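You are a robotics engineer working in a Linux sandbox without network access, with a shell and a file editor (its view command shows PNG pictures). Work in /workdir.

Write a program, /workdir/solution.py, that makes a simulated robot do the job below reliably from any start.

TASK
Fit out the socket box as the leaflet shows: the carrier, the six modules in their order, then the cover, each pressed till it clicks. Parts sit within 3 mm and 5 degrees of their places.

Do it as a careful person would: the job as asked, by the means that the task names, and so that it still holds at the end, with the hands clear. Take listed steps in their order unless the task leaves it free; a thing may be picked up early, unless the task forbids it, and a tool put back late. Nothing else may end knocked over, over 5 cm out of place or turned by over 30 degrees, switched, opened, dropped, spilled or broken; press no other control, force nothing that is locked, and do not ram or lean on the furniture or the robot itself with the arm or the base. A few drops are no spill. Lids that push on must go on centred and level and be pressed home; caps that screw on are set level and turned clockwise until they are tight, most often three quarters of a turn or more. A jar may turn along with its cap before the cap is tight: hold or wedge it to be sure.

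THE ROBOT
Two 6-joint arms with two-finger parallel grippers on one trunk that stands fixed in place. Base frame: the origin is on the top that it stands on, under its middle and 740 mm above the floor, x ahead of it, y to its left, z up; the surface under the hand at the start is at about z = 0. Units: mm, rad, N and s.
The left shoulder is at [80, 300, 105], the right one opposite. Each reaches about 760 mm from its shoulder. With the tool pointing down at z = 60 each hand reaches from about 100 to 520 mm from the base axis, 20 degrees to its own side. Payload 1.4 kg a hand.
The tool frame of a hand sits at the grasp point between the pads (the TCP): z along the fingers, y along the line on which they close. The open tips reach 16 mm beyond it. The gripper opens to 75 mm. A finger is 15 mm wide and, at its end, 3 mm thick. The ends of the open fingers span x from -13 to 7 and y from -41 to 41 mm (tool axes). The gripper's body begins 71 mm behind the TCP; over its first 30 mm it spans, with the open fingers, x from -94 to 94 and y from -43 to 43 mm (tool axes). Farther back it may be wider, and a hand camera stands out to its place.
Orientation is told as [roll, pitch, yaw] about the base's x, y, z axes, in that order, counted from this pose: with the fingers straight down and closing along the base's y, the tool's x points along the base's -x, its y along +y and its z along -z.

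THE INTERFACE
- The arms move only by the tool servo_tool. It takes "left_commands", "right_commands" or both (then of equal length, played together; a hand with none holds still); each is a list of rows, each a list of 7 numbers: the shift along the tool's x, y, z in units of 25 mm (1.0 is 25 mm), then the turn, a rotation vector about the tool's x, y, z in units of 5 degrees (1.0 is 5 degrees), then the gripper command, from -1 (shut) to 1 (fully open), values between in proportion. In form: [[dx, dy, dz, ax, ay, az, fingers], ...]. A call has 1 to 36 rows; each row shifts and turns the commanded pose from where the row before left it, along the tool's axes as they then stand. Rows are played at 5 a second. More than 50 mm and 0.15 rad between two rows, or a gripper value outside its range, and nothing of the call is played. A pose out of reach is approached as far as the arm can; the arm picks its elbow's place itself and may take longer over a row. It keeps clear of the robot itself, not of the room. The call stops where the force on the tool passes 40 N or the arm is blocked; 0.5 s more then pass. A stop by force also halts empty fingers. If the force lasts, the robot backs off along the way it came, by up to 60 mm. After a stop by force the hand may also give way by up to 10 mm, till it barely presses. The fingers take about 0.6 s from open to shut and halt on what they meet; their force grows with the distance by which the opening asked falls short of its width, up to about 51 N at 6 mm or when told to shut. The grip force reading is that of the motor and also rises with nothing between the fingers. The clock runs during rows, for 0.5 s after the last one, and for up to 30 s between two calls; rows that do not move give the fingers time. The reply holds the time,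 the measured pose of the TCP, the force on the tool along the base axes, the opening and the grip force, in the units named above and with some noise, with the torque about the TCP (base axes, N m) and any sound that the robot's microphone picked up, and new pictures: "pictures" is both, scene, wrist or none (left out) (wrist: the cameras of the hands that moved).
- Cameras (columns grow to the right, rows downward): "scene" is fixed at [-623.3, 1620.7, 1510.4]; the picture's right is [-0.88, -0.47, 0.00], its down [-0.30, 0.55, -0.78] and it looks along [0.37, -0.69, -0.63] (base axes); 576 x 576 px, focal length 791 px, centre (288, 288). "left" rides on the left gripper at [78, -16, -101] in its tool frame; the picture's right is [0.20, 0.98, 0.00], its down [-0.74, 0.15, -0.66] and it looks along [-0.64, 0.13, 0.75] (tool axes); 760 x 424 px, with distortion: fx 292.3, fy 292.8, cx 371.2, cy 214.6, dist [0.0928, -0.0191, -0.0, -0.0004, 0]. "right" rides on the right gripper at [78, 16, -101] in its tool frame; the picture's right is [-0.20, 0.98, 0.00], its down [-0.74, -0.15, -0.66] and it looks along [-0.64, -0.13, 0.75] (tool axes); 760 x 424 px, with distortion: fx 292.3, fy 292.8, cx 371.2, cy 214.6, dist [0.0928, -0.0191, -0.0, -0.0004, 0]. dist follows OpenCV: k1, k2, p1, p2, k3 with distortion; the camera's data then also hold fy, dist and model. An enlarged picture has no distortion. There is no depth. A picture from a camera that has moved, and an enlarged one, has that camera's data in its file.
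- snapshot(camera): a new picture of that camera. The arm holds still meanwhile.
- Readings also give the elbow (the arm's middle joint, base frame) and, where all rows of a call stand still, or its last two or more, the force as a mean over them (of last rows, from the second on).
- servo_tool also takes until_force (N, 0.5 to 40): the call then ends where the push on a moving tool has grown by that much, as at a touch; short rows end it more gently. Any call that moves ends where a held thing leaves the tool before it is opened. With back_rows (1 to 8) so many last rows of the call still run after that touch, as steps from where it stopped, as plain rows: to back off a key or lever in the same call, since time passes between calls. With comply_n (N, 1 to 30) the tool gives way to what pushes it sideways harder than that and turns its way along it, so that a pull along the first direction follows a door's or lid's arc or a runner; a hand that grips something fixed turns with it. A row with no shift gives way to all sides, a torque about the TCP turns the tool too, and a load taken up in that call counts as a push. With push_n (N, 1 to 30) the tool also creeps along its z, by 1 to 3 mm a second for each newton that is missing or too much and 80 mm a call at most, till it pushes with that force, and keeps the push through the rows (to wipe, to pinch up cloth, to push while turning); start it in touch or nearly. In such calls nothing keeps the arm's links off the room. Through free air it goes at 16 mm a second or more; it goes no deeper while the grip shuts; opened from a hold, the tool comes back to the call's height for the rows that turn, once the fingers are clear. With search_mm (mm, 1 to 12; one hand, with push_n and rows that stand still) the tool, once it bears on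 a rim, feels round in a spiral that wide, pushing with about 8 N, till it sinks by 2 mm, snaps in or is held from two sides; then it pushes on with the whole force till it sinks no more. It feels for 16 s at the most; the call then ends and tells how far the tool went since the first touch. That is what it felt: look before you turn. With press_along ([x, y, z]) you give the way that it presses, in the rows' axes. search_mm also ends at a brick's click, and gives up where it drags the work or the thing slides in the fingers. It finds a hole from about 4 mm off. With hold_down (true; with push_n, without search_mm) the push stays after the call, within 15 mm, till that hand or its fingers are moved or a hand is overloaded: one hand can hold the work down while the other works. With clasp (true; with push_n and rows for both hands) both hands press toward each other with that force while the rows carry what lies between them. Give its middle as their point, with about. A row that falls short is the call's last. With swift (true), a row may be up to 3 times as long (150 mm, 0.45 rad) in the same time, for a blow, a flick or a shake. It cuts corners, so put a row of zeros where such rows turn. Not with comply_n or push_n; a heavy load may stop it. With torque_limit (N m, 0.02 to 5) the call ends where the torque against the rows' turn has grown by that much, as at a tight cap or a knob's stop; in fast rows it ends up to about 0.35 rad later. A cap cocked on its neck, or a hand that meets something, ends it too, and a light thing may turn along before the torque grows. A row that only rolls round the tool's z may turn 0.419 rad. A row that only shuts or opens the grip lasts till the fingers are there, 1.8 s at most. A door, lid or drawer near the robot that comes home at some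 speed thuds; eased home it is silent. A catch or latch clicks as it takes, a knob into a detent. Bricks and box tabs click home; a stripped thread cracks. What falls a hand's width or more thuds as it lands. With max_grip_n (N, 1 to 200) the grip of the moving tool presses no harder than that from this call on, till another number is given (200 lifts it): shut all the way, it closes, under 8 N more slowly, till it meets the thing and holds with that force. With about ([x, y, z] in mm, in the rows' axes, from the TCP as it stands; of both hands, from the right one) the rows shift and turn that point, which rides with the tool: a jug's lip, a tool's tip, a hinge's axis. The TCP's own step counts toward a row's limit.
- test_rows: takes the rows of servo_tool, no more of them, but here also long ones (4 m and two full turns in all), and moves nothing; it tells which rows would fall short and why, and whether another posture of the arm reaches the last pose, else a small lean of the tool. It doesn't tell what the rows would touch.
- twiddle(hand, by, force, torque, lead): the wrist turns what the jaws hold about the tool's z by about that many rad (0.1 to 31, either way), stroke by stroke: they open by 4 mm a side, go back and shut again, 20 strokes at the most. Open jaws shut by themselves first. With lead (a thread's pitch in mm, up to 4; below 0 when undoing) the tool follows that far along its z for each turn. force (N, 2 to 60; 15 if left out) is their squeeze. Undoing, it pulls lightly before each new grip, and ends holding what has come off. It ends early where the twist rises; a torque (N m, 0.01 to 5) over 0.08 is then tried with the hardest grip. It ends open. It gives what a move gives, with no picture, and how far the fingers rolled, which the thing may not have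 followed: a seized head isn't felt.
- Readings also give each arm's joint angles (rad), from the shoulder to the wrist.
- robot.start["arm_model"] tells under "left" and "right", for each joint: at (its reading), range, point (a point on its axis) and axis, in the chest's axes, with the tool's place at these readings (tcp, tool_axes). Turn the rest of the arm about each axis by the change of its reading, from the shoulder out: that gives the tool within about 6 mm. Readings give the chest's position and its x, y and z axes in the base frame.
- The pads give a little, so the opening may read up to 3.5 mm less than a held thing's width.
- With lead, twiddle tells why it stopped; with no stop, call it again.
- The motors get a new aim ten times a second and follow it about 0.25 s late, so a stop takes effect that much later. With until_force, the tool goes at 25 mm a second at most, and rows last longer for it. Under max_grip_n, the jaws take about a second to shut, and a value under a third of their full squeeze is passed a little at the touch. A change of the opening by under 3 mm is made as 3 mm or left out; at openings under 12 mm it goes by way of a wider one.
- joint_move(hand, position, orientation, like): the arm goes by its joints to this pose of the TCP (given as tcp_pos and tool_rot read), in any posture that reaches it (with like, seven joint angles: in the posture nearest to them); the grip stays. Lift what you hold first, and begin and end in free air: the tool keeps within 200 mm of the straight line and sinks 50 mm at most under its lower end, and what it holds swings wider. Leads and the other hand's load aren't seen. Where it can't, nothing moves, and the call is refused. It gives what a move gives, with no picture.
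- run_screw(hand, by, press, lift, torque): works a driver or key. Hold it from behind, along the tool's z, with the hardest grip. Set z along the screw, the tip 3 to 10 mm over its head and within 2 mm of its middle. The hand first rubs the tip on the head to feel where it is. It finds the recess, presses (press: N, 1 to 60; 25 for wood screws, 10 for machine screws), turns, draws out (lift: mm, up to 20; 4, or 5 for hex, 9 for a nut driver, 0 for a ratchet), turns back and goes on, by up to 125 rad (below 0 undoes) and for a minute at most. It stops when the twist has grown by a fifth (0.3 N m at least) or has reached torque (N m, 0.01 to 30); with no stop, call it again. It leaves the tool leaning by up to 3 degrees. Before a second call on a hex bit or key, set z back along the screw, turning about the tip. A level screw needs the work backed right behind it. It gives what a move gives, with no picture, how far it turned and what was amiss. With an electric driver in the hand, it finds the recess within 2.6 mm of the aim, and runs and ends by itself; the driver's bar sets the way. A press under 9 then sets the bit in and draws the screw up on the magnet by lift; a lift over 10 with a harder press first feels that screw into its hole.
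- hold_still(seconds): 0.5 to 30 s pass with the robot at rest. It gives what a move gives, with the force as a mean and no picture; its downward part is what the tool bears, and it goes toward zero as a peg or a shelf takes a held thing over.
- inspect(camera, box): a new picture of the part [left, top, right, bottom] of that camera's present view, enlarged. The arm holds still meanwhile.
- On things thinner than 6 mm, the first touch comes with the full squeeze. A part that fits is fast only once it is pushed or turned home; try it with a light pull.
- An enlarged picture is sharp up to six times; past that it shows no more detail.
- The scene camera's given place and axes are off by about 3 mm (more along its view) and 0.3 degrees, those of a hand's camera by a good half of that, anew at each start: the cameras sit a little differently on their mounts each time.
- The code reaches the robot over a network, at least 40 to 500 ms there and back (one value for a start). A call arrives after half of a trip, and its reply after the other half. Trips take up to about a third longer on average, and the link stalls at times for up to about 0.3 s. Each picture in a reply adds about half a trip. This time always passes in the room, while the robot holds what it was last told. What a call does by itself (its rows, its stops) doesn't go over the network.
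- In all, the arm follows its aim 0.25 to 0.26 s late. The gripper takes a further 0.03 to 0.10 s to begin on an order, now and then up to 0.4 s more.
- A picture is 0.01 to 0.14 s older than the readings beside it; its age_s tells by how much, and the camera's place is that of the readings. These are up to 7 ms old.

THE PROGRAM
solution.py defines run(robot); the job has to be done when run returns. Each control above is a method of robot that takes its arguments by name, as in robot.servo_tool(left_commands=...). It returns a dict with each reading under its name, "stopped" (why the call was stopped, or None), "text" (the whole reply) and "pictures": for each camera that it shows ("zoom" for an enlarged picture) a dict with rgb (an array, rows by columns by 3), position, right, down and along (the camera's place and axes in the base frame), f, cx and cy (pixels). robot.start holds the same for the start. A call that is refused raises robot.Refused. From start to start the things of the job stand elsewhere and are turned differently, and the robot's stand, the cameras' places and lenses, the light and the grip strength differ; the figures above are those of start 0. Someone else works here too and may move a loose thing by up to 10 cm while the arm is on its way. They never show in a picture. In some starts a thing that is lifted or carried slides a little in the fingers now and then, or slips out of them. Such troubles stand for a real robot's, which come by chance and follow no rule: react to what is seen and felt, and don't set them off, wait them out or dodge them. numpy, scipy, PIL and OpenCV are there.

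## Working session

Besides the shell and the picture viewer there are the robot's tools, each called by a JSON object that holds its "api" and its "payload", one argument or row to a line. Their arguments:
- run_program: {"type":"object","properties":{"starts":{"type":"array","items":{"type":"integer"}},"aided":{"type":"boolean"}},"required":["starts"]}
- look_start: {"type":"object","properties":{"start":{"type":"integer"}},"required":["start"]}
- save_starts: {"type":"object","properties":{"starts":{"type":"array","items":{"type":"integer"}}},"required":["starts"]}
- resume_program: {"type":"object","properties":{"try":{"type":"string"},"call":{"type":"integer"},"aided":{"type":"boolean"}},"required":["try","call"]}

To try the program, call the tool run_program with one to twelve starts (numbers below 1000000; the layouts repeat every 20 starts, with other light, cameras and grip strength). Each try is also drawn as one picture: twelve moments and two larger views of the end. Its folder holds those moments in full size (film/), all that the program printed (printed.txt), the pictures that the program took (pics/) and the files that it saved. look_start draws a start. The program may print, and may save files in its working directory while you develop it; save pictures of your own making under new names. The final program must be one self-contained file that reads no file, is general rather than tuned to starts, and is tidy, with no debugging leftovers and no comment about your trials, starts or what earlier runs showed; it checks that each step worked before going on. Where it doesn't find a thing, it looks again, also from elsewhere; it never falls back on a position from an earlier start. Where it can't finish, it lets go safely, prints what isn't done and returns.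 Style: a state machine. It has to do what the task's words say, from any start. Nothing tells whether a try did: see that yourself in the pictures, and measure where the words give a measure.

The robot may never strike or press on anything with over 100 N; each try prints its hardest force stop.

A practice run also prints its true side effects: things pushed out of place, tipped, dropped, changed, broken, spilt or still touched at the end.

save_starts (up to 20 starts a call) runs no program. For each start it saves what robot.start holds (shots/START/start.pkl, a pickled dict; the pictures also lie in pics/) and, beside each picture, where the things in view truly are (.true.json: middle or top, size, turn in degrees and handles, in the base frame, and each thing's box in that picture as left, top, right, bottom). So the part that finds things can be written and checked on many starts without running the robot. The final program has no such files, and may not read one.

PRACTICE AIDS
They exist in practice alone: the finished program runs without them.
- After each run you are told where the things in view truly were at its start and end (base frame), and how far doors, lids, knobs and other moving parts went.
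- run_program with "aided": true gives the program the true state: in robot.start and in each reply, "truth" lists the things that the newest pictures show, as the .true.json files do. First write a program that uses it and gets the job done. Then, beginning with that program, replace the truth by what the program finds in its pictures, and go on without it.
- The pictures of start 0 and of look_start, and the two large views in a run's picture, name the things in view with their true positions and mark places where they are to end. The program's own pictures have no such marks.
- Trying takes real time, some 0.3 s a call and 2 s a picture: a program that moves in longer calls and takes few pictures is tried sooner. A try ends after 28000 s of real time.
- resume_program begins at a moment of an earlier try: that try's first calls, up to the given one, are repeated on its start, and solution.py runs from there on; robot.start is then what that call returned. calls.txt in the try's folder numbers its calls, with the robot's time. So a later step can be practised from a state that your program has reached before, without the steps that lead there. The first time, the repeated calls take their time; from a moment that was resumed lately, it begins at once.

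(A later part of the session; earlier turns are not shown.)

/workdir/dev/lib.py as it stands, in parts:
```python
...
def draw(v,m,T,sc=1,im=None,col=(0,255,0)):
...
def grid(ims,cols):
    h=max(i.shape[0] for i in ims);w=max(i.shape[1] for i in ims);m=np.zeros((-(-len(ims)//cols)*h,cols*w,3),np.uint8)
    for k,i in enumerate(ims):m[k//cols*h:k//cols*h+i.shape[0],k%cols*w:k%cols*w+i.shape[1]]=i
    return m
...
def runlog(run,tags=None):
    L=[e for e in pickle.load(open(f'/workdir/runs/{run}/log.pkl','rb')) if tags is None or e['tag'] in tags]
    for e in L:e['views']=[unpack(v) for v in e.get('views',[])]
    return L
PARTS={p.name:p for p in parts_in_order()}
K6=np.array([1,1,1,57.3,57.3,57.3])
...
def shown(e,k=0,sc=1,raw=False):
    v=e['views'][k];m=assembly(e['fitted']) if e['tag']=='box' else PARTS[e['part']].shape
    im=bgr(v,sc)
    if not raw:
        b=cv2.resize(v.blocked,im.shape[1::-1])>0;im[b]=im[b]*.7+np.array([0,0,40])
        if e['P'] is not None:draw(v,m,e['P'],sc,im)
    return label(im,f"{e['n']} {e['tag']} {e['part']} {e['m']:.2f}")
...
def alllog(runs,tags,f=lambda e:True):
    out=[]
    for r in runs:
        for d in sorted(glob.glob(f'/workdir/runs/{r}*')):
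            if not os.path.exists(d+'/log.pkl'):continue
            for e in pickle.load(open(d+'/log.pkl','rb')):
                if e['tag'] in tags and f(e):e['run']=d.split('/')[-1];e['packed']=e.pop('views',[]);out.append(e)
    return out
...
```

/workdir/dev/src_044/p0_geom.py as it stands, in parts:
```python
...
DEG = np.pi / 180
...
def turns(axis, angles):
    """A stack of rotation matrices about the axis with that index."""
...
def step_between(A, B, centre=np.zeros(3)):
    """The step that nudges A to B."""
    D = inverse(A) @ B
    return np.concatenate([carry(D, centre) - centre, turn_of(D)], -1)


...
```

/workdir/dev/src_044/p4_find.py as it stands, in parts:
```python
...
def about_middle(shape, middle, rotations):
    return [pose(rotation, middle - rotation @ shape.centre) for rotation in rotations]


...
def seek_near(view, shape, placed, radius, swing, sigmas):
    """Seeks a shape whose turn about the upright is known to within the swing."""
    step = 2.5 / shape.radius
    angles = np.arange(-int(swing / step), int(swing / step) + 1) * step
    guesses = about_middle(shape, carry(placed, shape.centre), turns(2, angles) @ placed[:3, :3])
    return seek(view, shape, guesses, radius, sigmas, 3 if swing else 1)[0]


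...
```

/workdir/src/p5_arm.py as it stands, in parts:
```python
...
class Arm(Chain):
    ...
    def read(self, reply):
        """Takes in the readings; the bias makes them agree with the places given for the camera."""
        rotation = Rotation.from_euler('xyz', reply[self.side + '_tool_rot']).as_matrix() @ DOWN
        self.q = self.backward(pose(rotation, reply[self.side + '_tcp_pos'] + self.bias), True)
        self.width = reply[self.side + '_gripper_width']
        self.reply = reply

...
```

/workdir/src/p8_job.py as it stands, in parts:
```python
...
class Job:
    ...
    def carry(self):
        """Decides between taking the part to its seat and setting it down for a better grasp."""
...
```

```bash
cd /workdir && cat > dev/u1.py <<'EOF'
exec(open('/workdir/dev/lib.py').read())
E=alllog(['046'],['study'],lambda e:e['part'] in('carrier','cover') and e.get('truth') and e['truth']['tilt']>15)
for e in E: print(e['run'],e['n'],e['part'],round(e['m'],2),len(e['packed']),e['truth'].keys() if e is E[0] else '',np.round(e['truth']['centre']),e['truth']['tilt'],e['truth']['yaw'], None if e['P'] is None else np.round(carry(e['P'],PARTS[e['part']].shape.centre)))
EOF
python3 dev/u1.py; cat dev/hooks.py | head -80
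```

```text
import pickle as _pk,time as _tm,re as _re,copy as _cp
np.set_printoptions(precision=1,suppress=True,linewidth=190)
cv2.setNumThreads(1)
K6=np.array([1,1,1,57.3,57.3,57.3]);LOG=[];_T0=_tm.process_time();TR={};NC=[0];PL=[]
def tilt_of(T):return np.arccos(np.clip(T[2,2],-1,1))
def say(*a):print(f'[{NC[0]} {_tm.process_time()-_T0:.0f}]',*a,file=_LF,flush=True)
_LF=open('log.txt','w')
def tname(n):return n.split()[-1] if n in('socket box','socket strip leaflet') else n.split()[1]+'board' if 'board' in n else n.split()[0]
def ttruth(r):return {tname(t['name']):t for t in r.get('truth') or []}
def keep(**k):LOG.append(k)
class Spy:
    def __init__(s,r):s.r=r;s.start=r.start;s.Refused=r.Refused;TR.update(ttruth(r.start))
    def __getattr__(s,n):
        if n[0]=='_':raise AttributeError(n)
        def call(**k):
            try:o=getattr(s.r,n)(**k)
            except s.Refused as e:say('REFUSED',n,e);raise
            NC[0]+=1;TR.update(ttruth(o))
            extra=[l for l in o['text'].split('\n') if not _re.match(r'(stops so far|time|left_|right_|chest|(left|right) joints allow)',l)]
            if 'leant' in o['text']:print(NC[0],'LEANT',' | '.join(extra)[:100])
            if n in('servo_tool','joint_move') and (extra or o['stopped']) or n=='test_rows' and 'short' in o['text']:say('TEXT',o['stopped'],' | '.join(extra)[:300])
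            return o
        return call
def packview(v):
    d=dict(v.__dict__);d['screens']=[];d['arm']=v.arm and v.arm.side;d['image']=cv2.imencode('.jpg',np.clip(v.image,0,255).round().astype(np.uint8),[1,97,cv2.IMWRITE_JPEG_SAMPLING_FACTOR,cv2.IMWRITE_JPEG_SAMPLING_FACTOR_444])[1]
    for k in('blocked','behind_fingers'):
        if d.get(k) is not None:d[k]=cv2.imencode('.png',d[k])[1]
    return d
def vs(part,P):
    t=TR.get(part.name.split()[0])
    return f"{carry(P,part.shape.centre)-t['centre']} tilt {tilt_of(P)/DEG:.0f}/{t['tilt']} yaw {(yaw_of(P)/DEG-t['yaw']+90)%180-90:.0f}" if t and P is not None else ''
def report(job):
    room=job.room
    for n,P,c in[('box',room.box,np.array([0,0,29.])),('leaflet',room.leaflet,np.array([0,0,133.]))]+[('moduleboard' if s.half[0]<120 else 'coverboard',P,s.centre) for P,s in room.boards]:
        t=TR.get(n)
        if t:say(n,carry(P,c)-t['centre'],f'yaw {(yaw_of(P)/DEG-t["yaw"]+180)%360-180:.1f}')
    say('missing',[p.name for p in room.parts if p.pose is None])
    for a in job.arms:say(a.side,a.calibration[:6]/DEG,a.calibration[9:15]*K6,a.calibration[15:]*K6)
def _note(job,tag,*w):
    arm=job.arm;room=job.room
    off=lambda:step_between(room.box@job.part.seat,arm.tool@inverse(arm.grasp))*K6
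    if tag in('study','watch','hold','box'):
        part,m,P,views,guess=w[:5]
        keep(tag=tag,n=NC[0],part=part.name,m=m,P=P,guess=guess,views=[packview(v) for v in views],tool=arm and arm.tool,fitted=[p.fitted for p in room.parts],box=room.box,truth=dict(TR),width=arm and arm.width)
        if P is None:return say(tag,part.name,'no view')
        d=step_between(guess,P,part.shape.centre if tag!='box' else part.seat[:3,3]+26*EZ)*K6
        say(tag,part.name.split()[0],f'{m:.2f}',*[f'{x:.2f}' for x in w[5:]],d if tag!='study' else '',vs(part,P) if tag in('study','watch') else f'inhand {carry(inverse(arm.tool)@P,part.shape.centre)} {(inverse(arm.tool)@P)[1,:3]*57.3}' if tag=='hold' else '')
    elif tag=='sight':
        if not w[0]:say('BADSIGHT',w[1].view.arm.side,f'{w[1].edges:.2f} {w[1].seen:.2f}');keep(tag='box',n=NC[0],part='carrier',m=w[1].edges,P=w[1].pose,guess=room.box,views=[packview(w[1].view)],fitted=[0]*8,truth=dict(TR))
    elif tag=='survey':keep(tag=tag,views=[packview(v) for v in w[0]],truth=dict(TR),parts=[p.pose for p in room.parts],box=room.box,leaflet=room.leaflet,cal=[a.calibration for a in job.arms]);report(job)
    elif tag=='choice':g=job.plan.grasps.poses[job.choice];say('CHOICE',job.part.name,arm.side,f'cost {w[0]:.1f} lean {np.arccos(-g[2,2])/DEG:.0f} tool tilt {np.arccos(-(job.part.pose@g)[2,2])/DEG:.0f} seat',job.plan.seating[job.arms.index(arm),job.choice] if np.ndim(job.plan.onward) else ('NIP',carry(g,PAD)))
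    elif tag in('over','lowered','pushed'):say(tag,*w,off() if arm.held else '','F',arm.reply[arm.side+'_wrist_force'],'w',arm.width)
    elif tag=='verify':say(tag,w[0]*K6,*w[1:])
    else:say(tag,*w)
Job.note=_note
_fp=Job.find_parts
def _find_parts(job,views):
    if job.first_views:keep(tag='search',n=NC[0],views=[packview(v) for v in views],truth=dict(TR),parts=[p.pose for p in job.room.parts],fitted=[p.fitted for p in job.room.parts],box=job.room.box)
    _fp(job,views)
Job.find_parts=_find_parts
def dump():_pk.dump(LOG,open('log.pkl','wb'))
def checkpoint(job,name):
    r=job.robot;job.robot=None;fv=job.first_views;job.first_views=1
    for a in job.arms:a.robot=None;a.reply={k:v for k,v in a.reply.items() if k!='pictures'};a.lens.image=None
    _pk.dump((job,name,NC[0],TR,r.start['pictures']['scene']),open(f'ck{NC[0]}.pkl','wb'));job.robot=r;job.first_views=fv
    for a in job.arms:a.robot=r
def restore(robot,path):
    job,name,NC[0],tr,scene=_pk.load(open(path,'rb'));TR.update(tr);job.robot=robot
    robot.start=dict(robot.start,pictures={'scene':scene})
    for a in job.arms:a.robot=robot
    return job,getattr(job,name)
def tr(job,part=None):
    job.robot.snapshot(camera=job.arm.side);t=TR[(part or job.part).name.split()[0]];b=TR['box']
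    d=turns(2,-b['yaw']*DEG)@(np.array(t['centre'])-b['centre']);say('  TRUE',d[:2],t['foot_top_z'],'tilt',t['tilt'],'yaw',(t['yaw']-b['yaw']+90)%180-90,'box',b['centre'],b['yaw'])
def judge(job):
    for cam in('scene',):job.robot.snapshot(camera=cam)
    if 'box' not in TR:return
    b=TR['box'];out=[]
    for p in job.room.parts:
        t=TR[p.name.split()[0]];d=turns(2,-b['yaw']*DEG)@(np.array(t['centre'])-b['centre'])-p.seat[:3,3]Traceback (most recent call last):
  File "/workdir/dev/u1.py", line 2, in <module>
    E=alllog(['046'],['study'],lambda e:e['part'] in('carrier','cover') and e.get('truth') and e['truth']['tilt']>15)
  File "<string>", line 110, in alllog
  File "/workdir/dev/u1.py", line 2, in <lambda>
    E=alllog(['046'],['study'],lambda e:e['part'] in('carrier','cover') and e.get('truth') and e['truth']['tilt']>15)
                                                                                               ~~~~~~~~~~^^^^^^^^
KeyError: 'tilt'
```

```bash
cd /workdir && cat > dev/u1.py <<'EOF'
exec(open('/workdir/dev/lib.py').read())
E=alllog(['046'],['study'],lambda e:e['part'] in('carrier','cover') and e.get('truth') and e['truth'][e['part']]['tilt']>15)
for e in E:
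    t=e['truth'][e['part']]
    print(e['run'],e['n'],e['part'],round(e['m'],2),len(e['packed']),t.keys() if e is E[0] else '',np.round(t['centre']),t['tilt'],t['yaw'], None if e['P'] is None else np.round(carry(e['P'],PARTS[e['part']].shape.centre)))
EOF
python3 dev/u1.py
```

```text
046_start12 350 cover 0.25 2 dict_keys(['name', 'centre', 'size', 'yaw', 'tilt', 'foot_top_z']) [315. 215.  49.] 40 13.0 [302. 254.  58.]
046_start12 355 cover 0.24 2  [315. 215.  49.] 40 13.0 [337. 277.  24.]
046_start12 360 cover 0.27 2  [315. 215.  49.] 40 13.0 [303. 257.  45.]
046_start12 366 cover 0.17 2  [315. 215.  49.] 40 13.0 [323. 221.  16.]
046_start12 372 cover 0.24 2  [315. 215.  49.] 40 13.0 [279. 277.  22.]
046_start12 377 cover 0.22 2  [315. 215.  49.] 40 13.0 [317. 215.  27.]
046_start12 446 cover 0.22 2  [315. 215.  49.] 40 13.0 [270. 193.   6.]
046_start12 452 cover 0.26 2  [315. 215.  49.] 40 13.0 [276. 208.  37.]
046_start12 459 cover 0.25 2  [315. 215.  49.] 40 13.0 [291. 255.  38.]
046_start12 465 cover 0.32 2  [315. 215.  49.] 40 13.0 [313. 219.  62.]
046_start12 470 cover 0.2 2  [315. 215.  49.] 40 13.0 [297. 248.  23.]
046_start12 476 cover 0.09 2  [315. 215.  49.] 40 13.0 [ 227. -338.   -2.]
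046_start12 547 cover 0.22 2  [315. 215.  49.] 40 13.0 [297. 276.  23.]
046_start12 552 cover 0.26 2  [315. 215.  49.] 40 13.0 [308. 254.  64.]
046_start12 557 cover 0.29 2  [315. 215.  49.] 40 13.0 [317. 207.  11.]
046_start12 561 cover 0.17 2  [315. 215.  49.] 40 13.0 [318. 225.  28.]
046_start12 568 cover 0.1 2  [315. 215.  49.] 40 13.0 [ 226. -356.   -9.]
046_start12 572 cover 0.11 2  [315. 215.  49.] 40 13.0 [116. -86.   3.]
046_start12 641 cover 0.25 2  [315. 215.  49.] 40 13.0 [347. 220.  -8.]
046_start12 645 cover 0.17 2  [315. 215.  49.] 40 13.0 [274. 257.  18.]
046_start12 649 cover 0.23 2  [315. 215.  49.] 40 13.0 [305. 252.  58.]
046_start12 655 cover 0.22 2  [315. 215.  49.] 40 13.0 [288. 255.  39.]
046_start12 661 cover 0.21 2  [315. 215.  49.] 40 13.0 [306. 251.  65.]
046_start12 667 cover 0.09 2  [315. 215.  49.] 40 13.0 [ 239. -317.   15.]
046_start12 754 cover 0.22 2  [316. 213.  48.] 39 13.0 [300. 264.  67.]
046_start12 759 cover 0.31 2  [316. 213.  48.] 39 13.0 [309. 213.  28.]
046_start12 764 cover 0.18 2  [316. 213.  48.] 39 13.0 [292. 247.  30.]
046_start12 769 cover 0.23 2  [316. 213.  48.] 39 13.0 [329. 216.  23.]
046_start12 775 cover 0.13 2  [316. 213.  48.] 39 13.0 [234. 564.  15.]
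046_start12 779 cover 0.15 2  [316. 213.  48.] 39 13.0 [369. 225.  43.]
046_start12 867 cover 0.27 2  [316. 213.  48.] 39 13.0 [319. 215.  31.]
046_start12 873 cover 0.17 2  [316. 213.  48.] 39 13.0 [316. 241.  29.]
046_start12 879 cover 0.28 2  [316. 213.  48.] 39 13.0 [297. 274.  20.]
046_start12 884 cover 0.27 2  [316. 213.  48.] 39 13.0 [296. 253.  48.]
046_start12 888 cover 0.23 2  [316. 213.  48.] 39 13.0 [287. 252.  68.]
046_start12 892 cover 0.19 2  [316. 213.  48.] 39 13.0 [283. 387.  -5.]
046_start12 898 carrier 0.35 2  [290. 331.  18.] 34 4.0 [290. 329.  20.]
046_start12 904 carrier 0.24 2  [290. 331.  18.] 34 4.0 [287. 299.  52.]
046_start12 910 carrier 0.06 2  [290. 331.  18.] 34 4.0 [  88. -420.   84.]
046_start12 915 carrier 0.07 2  [290. 331.  18.] 34 4.0 [ 480. -697.   17.]
046_start12 919 carrier 0.17 1  [290. 331.  18.] 34 4.0 [ 36. 305.  31.]
046_start12 924 carrier 0.47 2  [290. 331.  18.] 34 4.0 [289. 330.   8.]
046_start12 933 carrier 0.42 2  [290. 331.  18.] 34 4.0 [291. 327.  18.]
046_start12 1000 cover 0.19 2  [316. 213.  48.] 39 13.0 [320. 209.  18.]
046_start12 1004 cover 0.29 2  [316. 213.  48.] 39 13.0 [297. 260.  48.]
046_start12 1009 cover 0.28 2  [316. 213.  48.] 39 13.0 [229. 263. -19.]
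046_start12 1013 cover 0.26 2  [316. 213.  48.] 39 13.0 [301. 255.  65.]
046_start12 1019 cover 0.21 2  [316. 213.  48.] 39 13.0 [300. 386.  10.]
046_start12 1026 cover 0.22 2  [316. 213.  48.] 39 13.0 [294. 251.  69.]
046_start12 1030 carrier 0.39 2  [290. 331.  18.] 34 4.0 [290. 334.  12.]
046_start12 1035 carrier 0.25 2  [290. 331.  18.] 34 4.0 [292. 288.  57.]
046_start12 1040 carrier 0.41 2  [290. 331.  18.] 34 4.0 [289. 333.  15.]
046_start12 1044 carrier 0.39 2  [290. 331.  18.] 34 4.0 [291. 332.  10.]
046_start12 1050 carrier 0.12 2  [290. 331.  18.] 34 4.0 [ 380. -658.   39.]
046_start14 177 cover 0.25 2  [149. -38.  14.] 177 -37.0 [200.  56.  39.]
046_start14 184 cover 0.36 2  [149. -38.  14.] 177 -37.0 [149. -42.  12.]
046_start14 190 cover 0.28 2  [149. -38.  14.] 177 -37.0 [245.  25.   2.]
046_start14 194 cover 0.47 2  [149. -38.  14.] 177 -37.0 [210.  60.  50.]
046_start14 202 cover 0.26 2  [149. -38.  14.] 177 -37.0 [104. -35.  71.]
046_start14 206 cover 0.19 2  [149. -38.  14.] 177 -37.0 [150. -54.  60.]
046_start14 274 cover 0.43 2  [149. -38.  14.] 177 -37.0 [153. -46.  16.]
046_start14 283 cover 0.45 2  [149. -38.  14.] 177 -37.0 [146. -43.  17.]
046_start14 291 cover 0.38 2  [149. -38.  14.] 177 -37.0 [155. -46.   1.]
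046_start14 334 cover 0.31 2  [149. -38.  14.] 177 -37.0 [215.  77.  32.]
046_start14 340 cover 0.37 2  [149. -38.  14.] 177 -37.0 [148. -42.  15.]
046_start14 347 cover 0.42 2  [149. -38.  14.] 177 -37.0 [210.  59.  54.]
046_start14 353 cover 0.27 2  [149. -38.  14.] 177 -37.0 [171.  20.  36.]
046_start14 360 cover 0.23 2  [149. -38.  14.] 177 -37.0 [173.   8.  20.]
046_start14 364 cover 0.23 2  [149. -38.  14.] 177 -37.0 [132. -46.  51.]
046_start14 446 cover 0.33 2  [149. -38.  14.] 177 -37.0 [147. -39.   8.]
046_start14 453 cover 0.29 2  [149. -38.  14.] 177 -37.0 [222.  44.  10.]
046_start14 460 cover 0.32 2  [149. -38.  14.] 177 -37.0 [149. -42.  13.]
046_start14 467 cover 0.35 2  [149. -38.  14.] 177 -37.0 [209.  55.  47.]
046_start14 472 cover 0.24 2  [149. -38.  14.] 177 -37.0 [155.  64.  26.]
046_start14 476 cover 0.39 2  [149. -38.  14.] 177 -37.0 [217.  61.  54.]
046_start14 571 cover 0.34 2  [151. -37.  15.] 170 -37.0 [214.  59.  50.]
046_start14 575 cover 0.28 2  [151. -37.  15.] 170 -37.0 [229.  38.  10.]
046_start14 583 cover 0.31 2  [151. -37.  15.] 170 -37.0 [147. -40.  22.]
046_start14 590 cover 0.17 2  [151. -37.  15.] 170 -37.0 [182. 353.  21.]
046_start14 595 cover 0.24 2  [151. -37.  15.] 170 -37.0 [198.  82.  22.]
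046_start14 599 cover 0.42 2  [151. -37.  15.] 170 -37.0 [208.  65.  58.]
046_start14 702 cover 0.32 2  [150. -37.  15.] 170 -37.0 [210.  58.  43.]
046_start14 707 cover 0.32 2  [150. -37.  15.] 170 -37.0 [215.  61.  53.]
046_start14 712 cover 0.38 2  [150. -37.  15.] 170 -37.0 [218.  59.  59.]
046_start14 716 cover 0.3 2  [150. -37.  15.] 170 -37.0 [229.  60.  23.]
046_start14 721 cover 0.31 2  [150. -37.  15.] 170 -37.0 [181.  54.  23.]
046_start14 725 cover 0.23 2  [150. -37.  15.] 170 -37.0 [206.  40.  29.]
046_start17 253 carrier 0.53 2  [393. -34.   7.] 180 85.0 [392. -34.   1.]
046_start17 265 carrier 0.56 2  [393. -34.   7.] 180 85.0 [395. -34.  -2.]
046_start17 269 carrier 0.59 2  [393. -34.   7.] 180 85.0 [396. -34.  -2.]
046_start17 273 carrier 0.54 2  [393. -34.   7.] 180 85.0 [395. -34.  -2.]
046_start17 357 cover 0.48 2  [129. -10.  10.] 180 84.0 [129.  -7.   0.]
046_start17 361 carrier 0.45 2  [393. -34.   7.] 180 85.0 [391. -37.   5.]
046_start17 370 cover 0.34 2  [129. -10.  10.] 180 84.0 [128. -10.   2.]
046_start17 413 cover 0.32 2  [129. -10.  10.] 180 84.0 [126. -10.   9.]
046_start17 420 cover 0.45 2  [129. -10.  10.] 180 84.0 [127.  -5.  13.]
046_start17 435 cover 0.33 2  [129. -10.  10.] 180 84.0 [129.  -7.  12.]
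046_start17 478 cover 0.31 2  [129. -10.  10.] 180 84.0 [128. -10.  -2.]
046_start17 487 cover 0.35 2  [129. -10.  10.] 180 84.0 [128. -12.   7.]
046_start17 493 cover 0.27 2  [129. -10.  10.] 180 84.0 [267. -13.  44.]
046_start17 500 cover 0.27 2  [129. -10.  10.] 180 84.0 [289.  -1.  24.]
046_start17 505 cover 0.32 2  [129. -10.  10.] 180 84.0 [260. -19.  57.]
046_start17 573 cover 0.41 2  [129. -10.  10.] 180 84.0 [126.  -5.  17.]
046_start17 577 cover 0.31 2  [129. -10.  10.] 180 84.0 [267.   7.  20.]
046_start17 583 cover 0.22 2  [129. -10.  10.] 180 84.0 [202. -67.  86.]
046_start17 587 cover 0.25 2  [129. -10.  10.] 180 84.0 [250. -32.  79.]
046_start3 300 cover 0.45 2  [ 280. -160.   10.] 180 -173.0 [ 279. -159.   11.]
046_start3 308 cover 0.44 2  [ 280. -160.   10.] 180 -173.0 [ 278. -162.    8.]
046_start3 318 cover 0.41 2  [ 280. -160.   10.] 180 -173.0 [ 280. -160.    8.]
046_start3 359 cover 0.44 2  [ 280. -160.   10.] 180 -173.0 [ 276. -159.   12.]
046_start3 368 cover 0.41 2  [ 280. -160.   10.] 180 -173.0 [ 281. -161.    3.]
046_start3 409 cover 0.44 2  [ 280. -160.   10.] 180 -173.0 [ 287. -159.    9.]
046_start3 505 cover 0.25 2  [ 280. -160.   10.] 180 -173.0 [337. -63. -10.]
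046_start3 511 cover 0.27 2  [ 280. -160.   10.] 180 -173.0 [280. -35.  71.]
046_start3 515 cover 0.18 2  [ 280. -160.   10.] 180 -173.0 [237. -27.  46.]
046_start3 519 cover 0.22 2  [ 280. -160.   10.] 180 -173.0 [283. -29.  49.]
046_start3 523 cover 0.12 2  [ 280. -160.   10.] 180 -173.0 [  82. -513.   80.]
046_start3 607 cover 0.48 2  [ 280. -160.   10.] 180 -173.0 [ 283. -159.   11.]
046_start3 675 carrier 0.35 2  [253.  62.   7.] 180 -179.0 [249.  63.  15.]
046_start3 679 carrier 0.51 2  [253.  62.   7.] 180 -179.0 [252.  62.   3.]
046_start3 720 carrier 0.54 2  [168. 146.   7.] 180 -90.0 [168. 147.   1.]
046_start5 176 cover 0.41 2  [443. 221.  20.] 22 -93.0 [266. 135.  55.]
046_start5 180 cover 0.3 2  [443. 221.  20.] 22 -93.0 [455. 237.   3.]
046_start5 184 cover 0.29 2  [443. 221.  20.] 22 -93.0 [452. 196.  -2.]
046_start5 188 cover 0.37 2  [443. 221.  20.] 22 -93.0 [277. 132.  33.]
046_start5 192 cover 0.47 2  [443. 221.  20.] 22 -93.0 [266. 134.  48.]
046_start5 198 cover 0.24 2  [443. 221.  20.] 22 -93.0 [223. 160.  18.]
046_start5 269 cover 0.38 2  [443. 221.  20.] 22 -93.0 [459. 225.   9.]
046_start5 273 cover 0.32 2  [443. 221.  20.] 22 -93.0 [268. 133.  50.]
046_start5 278 cover 0.35 2  [443. 221.  20.] 22 -93.0 [215. 124.  12.]
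046_start5 284 cover 0.31 2  [443. 221.  20.] 22 -93.0 [280. 136.  59.]
046_start5 351 cover 0.26 2  [443. 221.  20.] 22 -93.0 [261. 113.  33.]
046_start5 355 cover 0.28 2  [443. 221.  20.] 22 -93.0 [261. 131.  32.]
046_start5 361 cover 0.35 2  [443. 221.  20.] 22 -93.0 [268. 135.  55.]
046_start5 366 cover 0.32 2  [443. 221.  20.] 22 -93.0 [450. 233.  -0.]
046_start5 370 cover 0.29 2  [443. 221.  20.] 22 -93.0 [452. 209.  -5.]
046_start5 374 cover 0.32 2  [443. 221.  20.] 22 -93.0 [266. 134.  61.]
046_start5 442 cover 0.36 2  [443. 221.  20.] 22 -93.0 [267. 132.  28.]
046_start5 446 cover 0.31 2  [443. 221.  20.] 22 -93.0 [263. 133.  51.]
046_start5 451 cover 0.7 2  [443. 221.  20.] 22 -93.0 [444. 222.  21.]
046_start5 653 cover 0.25 2  [287. 222.  21.] 24 -176.0 [293. 220.  14.]
046_start5 657 cover 0.46 2  [287. 222.  21.] 24 -176.0 [268. 134.  49.]
046_start5 663 cover 0.27 2  [287. 222.  21.] 24 -176.0 [255. 162.  19.]
046_start5 667 cover 0.32 2  [287. 222.  21.] 24 -176.0 [282. 128.  32.]
046_start5 672 cover 0.31 2  [287. 222.  21.] 24 -176.0 [245. 158.  83.]
046_start5 676 cover 0.33 2  [287. 222.  21.] 24 -176.0 [264. 142.  66.]
046_start5 744 cover 0.77 2  [287. 222.  21.] 24 -176.0 [287. 221.  21.]
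046_start5 860 cover 0.47 2  [275.   7.  10.] 180 -176.0 [268. 136.  52.]
046_start5 864 cover 0.41 2  [275.   7.  10.] 180 -176.0 [276.   5.  11.]
046_start5 868 cover 0.43 2  [275.   7.  10.] 180 -176.0 [271. 134.  55.]
046_start5 872 cover 0.3 2  [275.   7.  10.] 180 -176.0 [273. 133.  43.]
046_start5 876 cover 0.24 2  [275.   7.  10.] 180 -176.0 [275. 160.  30.]
046_start5 942 cover 0.34 2  [275.   7.  10.] 180 -176.0 [273.   6.   9.]
046_start5 946 cover 0.31 2  [275.   7.  10.] 180 -176.0 [257. 124.  22.]
046_start5 951 cover 0.25 2  [275.   7.  10.] 180 -176.0 [256. 132.  30.]
046_start5 956 cover 0.38 2  [275.   7.  10.] 180 -176.0 [266. 135.  59.]
046_start5 1025 cover 0.35 2  [275.   7.  10.] 180 -176.0 [272.   6.   8.]
046_start5 1030 cover 0.22 2  [275.   7.  10.] 180 -176.0 [273. 129.  32.]
046_start5 1036 cover 0.24 2  [275.   7.  10.] 180 -176.0 [258. 127.  32.]
046_start5 1041 cover 0.28 2  [275.   7.  10.] 180 -176.0 [259. 135.  70.]
046_start5 1045 cover 0.23 2  [275.   7.  10.] 180 -176.0 [287. 141.  78.]
046_start5 1112 cover 0.31 2  [275.   7.  10.] 180 -176.0 [275.   4.   4.]
046_start5 1117 cover 0.33 2  [275.   7.  10.] 180 -176.0 [264. 133.  34.]
046_start5 1121 cover 0.32 2  [275.   7.  10.] 180 -176.0 [283. 131.   8.]
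046_start5 1125 cover 0.3 2  [275.   7.  10.] 180 -176.0 [267. 131.  42.]
046_start5 1129 cover 0.28 2  [275.   7.  10.] 180 -176.0 [266. 138.  54.]
046_start5 1134 cover 0.31 2  [275.   7.  10.] 180 -176.0 [260. 139.  64.]
046_start9 188 carrier 0.36 2  [182. 124.  38.] 162 160.0 [183. 121.  28.]
046_start9 192 carrier 0.31 2  [182. 124.  38.] 162 160.0 [181. 121.  25.]
046_start9 198 carrier 0.31 2  [182. 124.  38.] 162 160.0 [222. 109.  53.]
046_start9 205 carrier 0.38 2  [182. 124.  38.] 162 160.0 [224. 111.  51.]
046_start9 210 carrier 0.21 2  [182. 124.  38.] 162 160.0 [292. 754.   1.]
046_start9 214 carrier 0.3 2  [182. 124.  38.] 162 160.0 [248.  75.  46.]
046_start9 286 carrier 0.45 2  [182. 124.  38.] 162 160.0 [183. 122.  34.]
046_start9 347 carrier 0.52 2  [304.  83.  65.] 180 93.0 [302.  83.  61.]
046_start9 402 carrier 0.43 2  [303.  81.  65.] 180 93.0 [311.  81.  45.]
046_start9 406 carrier 0.51 2  [303.  81.  65.] 180 93.0 [302.  81.  62.]
046_start9 479 carrier 0.38 2  [292.  85.  65.] 180 88.0 [296.  74.  32.]
046_start9 483 carrier 0.57 2  [292.  85.  65.] 180 88.0 [291.  84.  53.]
046_start9 578 carrier 0.53 2  [275.  77.  65.] 180 85.0 [276.  76.  58.]
046_start9 595 carrier 0.55 2  [276.  76.  65.] 180 85.0 [278.  77.  59.]
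```

```bash
cd /workdir && cat > dev/u2.py <<'EOF'
exec(open('/workdir/dev/lib.py').read())
want=[('046_start17',253),('046_start17',357),('046_start3',300),('046_start3',720)]
ims=[]
for r,n in want:
    e=[e for e in runlog(r,['study']) if e['n']==n][0]
    for k in range(2): ims.append(cv2.resize(shown(e,k,raw=True),(760,int(760*e['views'][k].size[1]/e['views'][k].size[0]))));print(e['views'][k].size)
cv2.imwrite('pics/a.png',grid(ims,2))
EOF
python3 dev/u2.py
```

```text
[760 422]
[760 422]
[760 422]
[760 422]
[760 422]
[760 422]
[760 422]
[760 422]
```

View /workdir/pics/a.png

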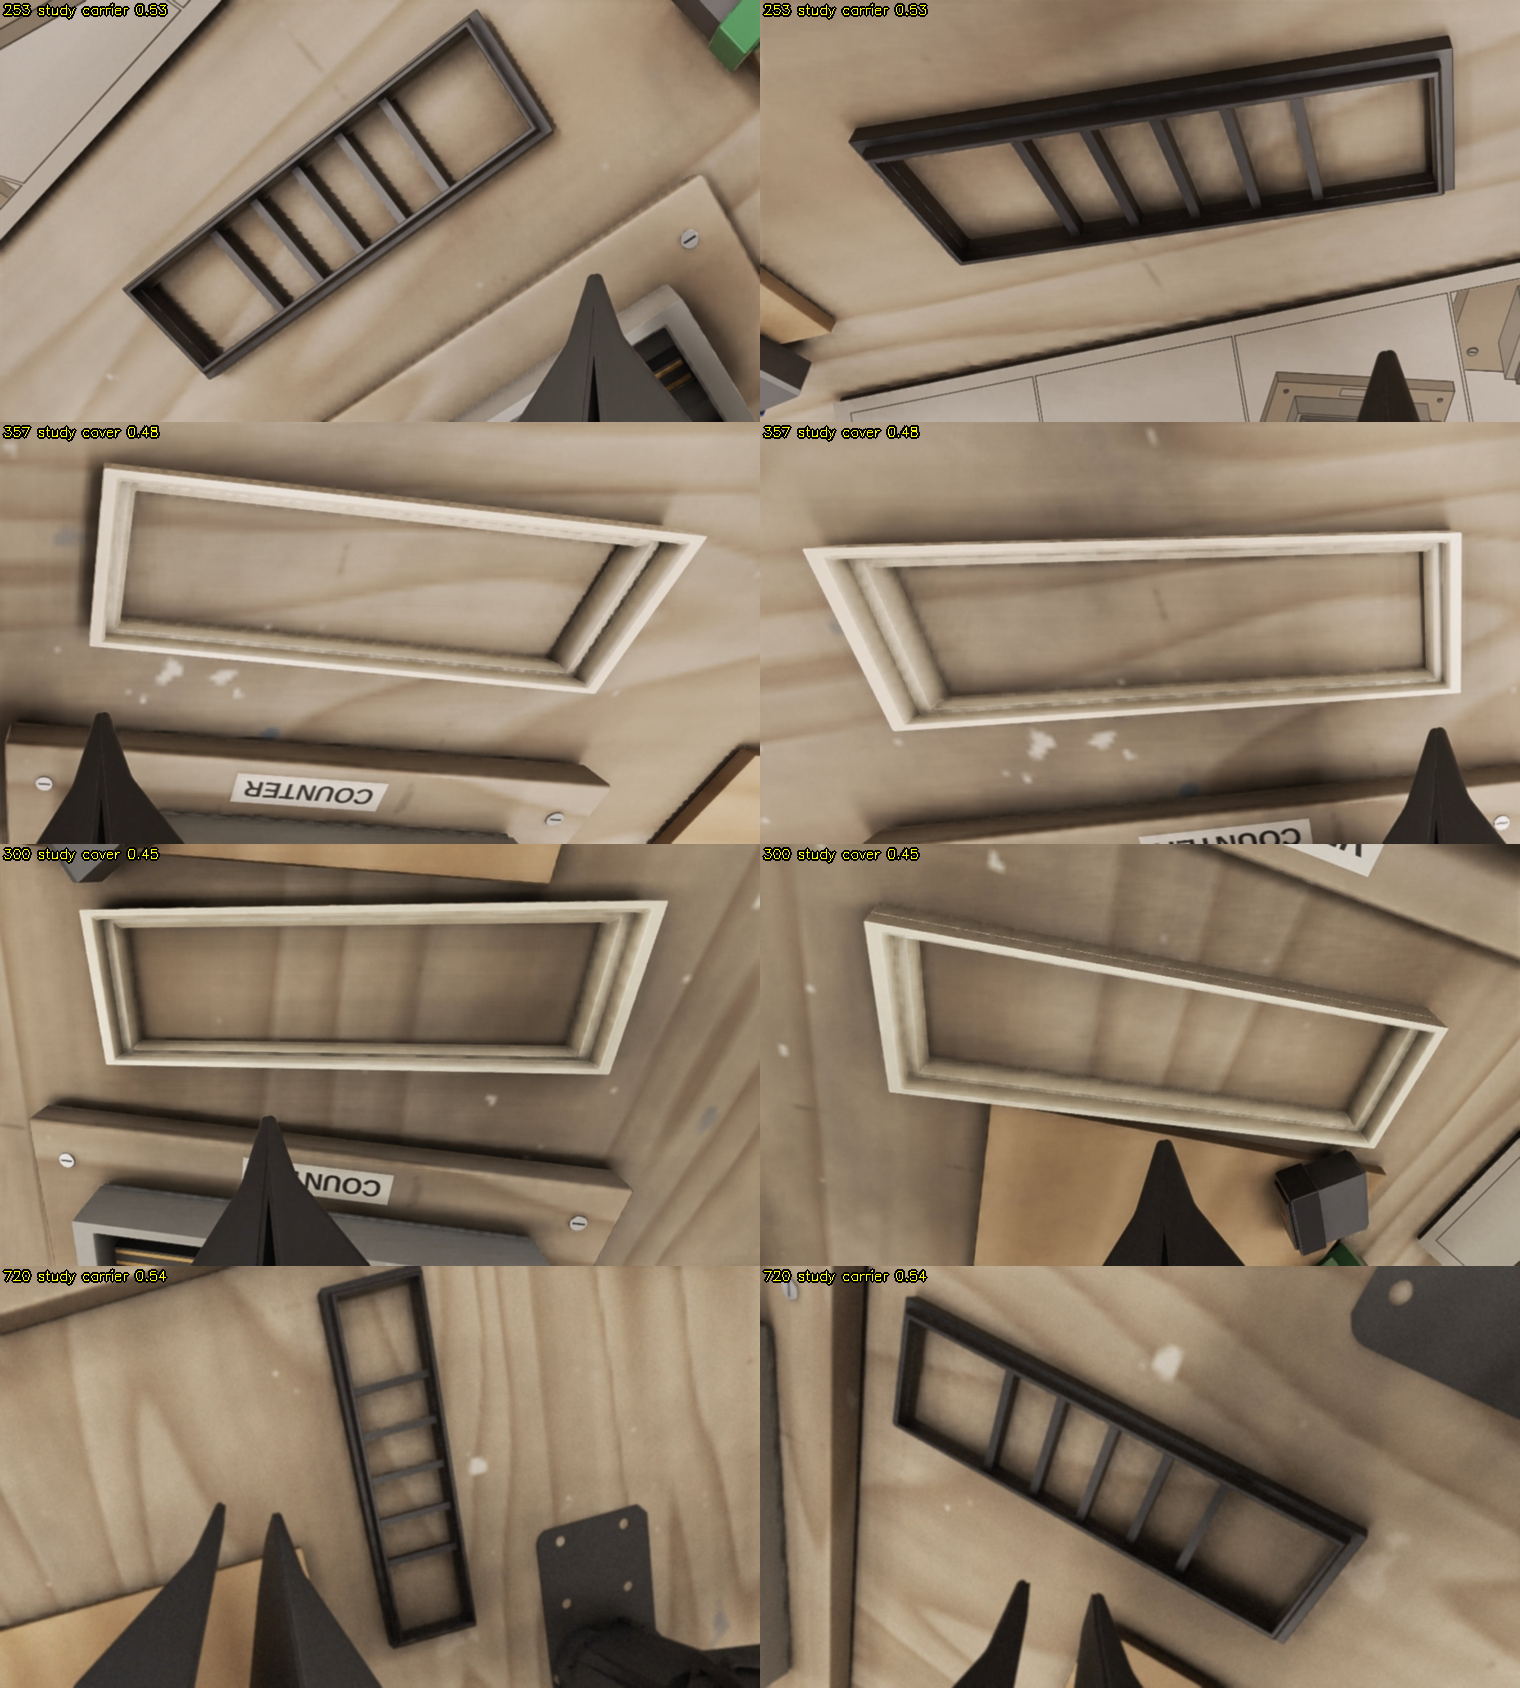

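```bash
cd /workdir && cat > dev/u3.py <<'EOF'
exec(open('/workdir/dev/lib.py').read())
want=[('046_start17',253),('046_start17',357),('046_start3',300),('046_start3',720)]
ims=[]
for r,n in want:
    e=[e for e in runlog(r,['study']) if e['n']==n][0]
    part=PARTS[e['part']];sh=part.shape;t=e['truth'][e['part']]
    P=about_middle(sh,np.array(t['centre'],float),[turns(2,t['yaw']*DEG)@turns(0,np.pi)])[0]
    for k in range(2):
        v=e['views'][k]
        f=seek_near(v,sh,P,8,1*DEG,(6,6,6,.1,.1,.1))
        print(r,n,k,'%.2f %.2f %.2f'%(f.edges,f.paint,f.seen),step_between(P,f.pose,sh.centre)*K6)
        if k==1 or n==357: ims.append(draw(v,sh,f.pose,2))
cv2.imwrite('pics/a.png',grid([i for i in ims[:3]],1))
EOF
python3 dev/u3.py
```

```text
046_start17 253 0 0.65 0.70 1.00 [-1.32 -1.24  1.27  1.34  0.56 -0.46]
046_start17 253 1 0.67 0.70 1.00 [-0.41  1.31  0.39  0.51 -0.09  0.3 ]
046_start17 357 0 0.61 0.70 1.00 [ 1.6  -1.95 -0.37  0.29  0.07 -0.04]
046_start17 357 1 0.61 0.70 1.00 [ 2.3  -1.49 -0.62 -0.34  0.23 -0.05]
046_start3 300 0 0.65 0.70 1.00 [-0.93  0.65 -0.12 -0.39  0.02 -0.21]
046_start3 300 1 0.61 0.70 0.99 [-2.35  0.68 -0.25  0.5   0.34  0.5 ]
046_start3 720 0 0.57 0.70 0.99 [-0.27  0.52  0.06 -0.73 -0.71  0.4 ]
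046_start3 720 1 0.65 0.70 1.00 [-1.09 -0.87  0.86 -0.67  0.74  0.4 ]
```

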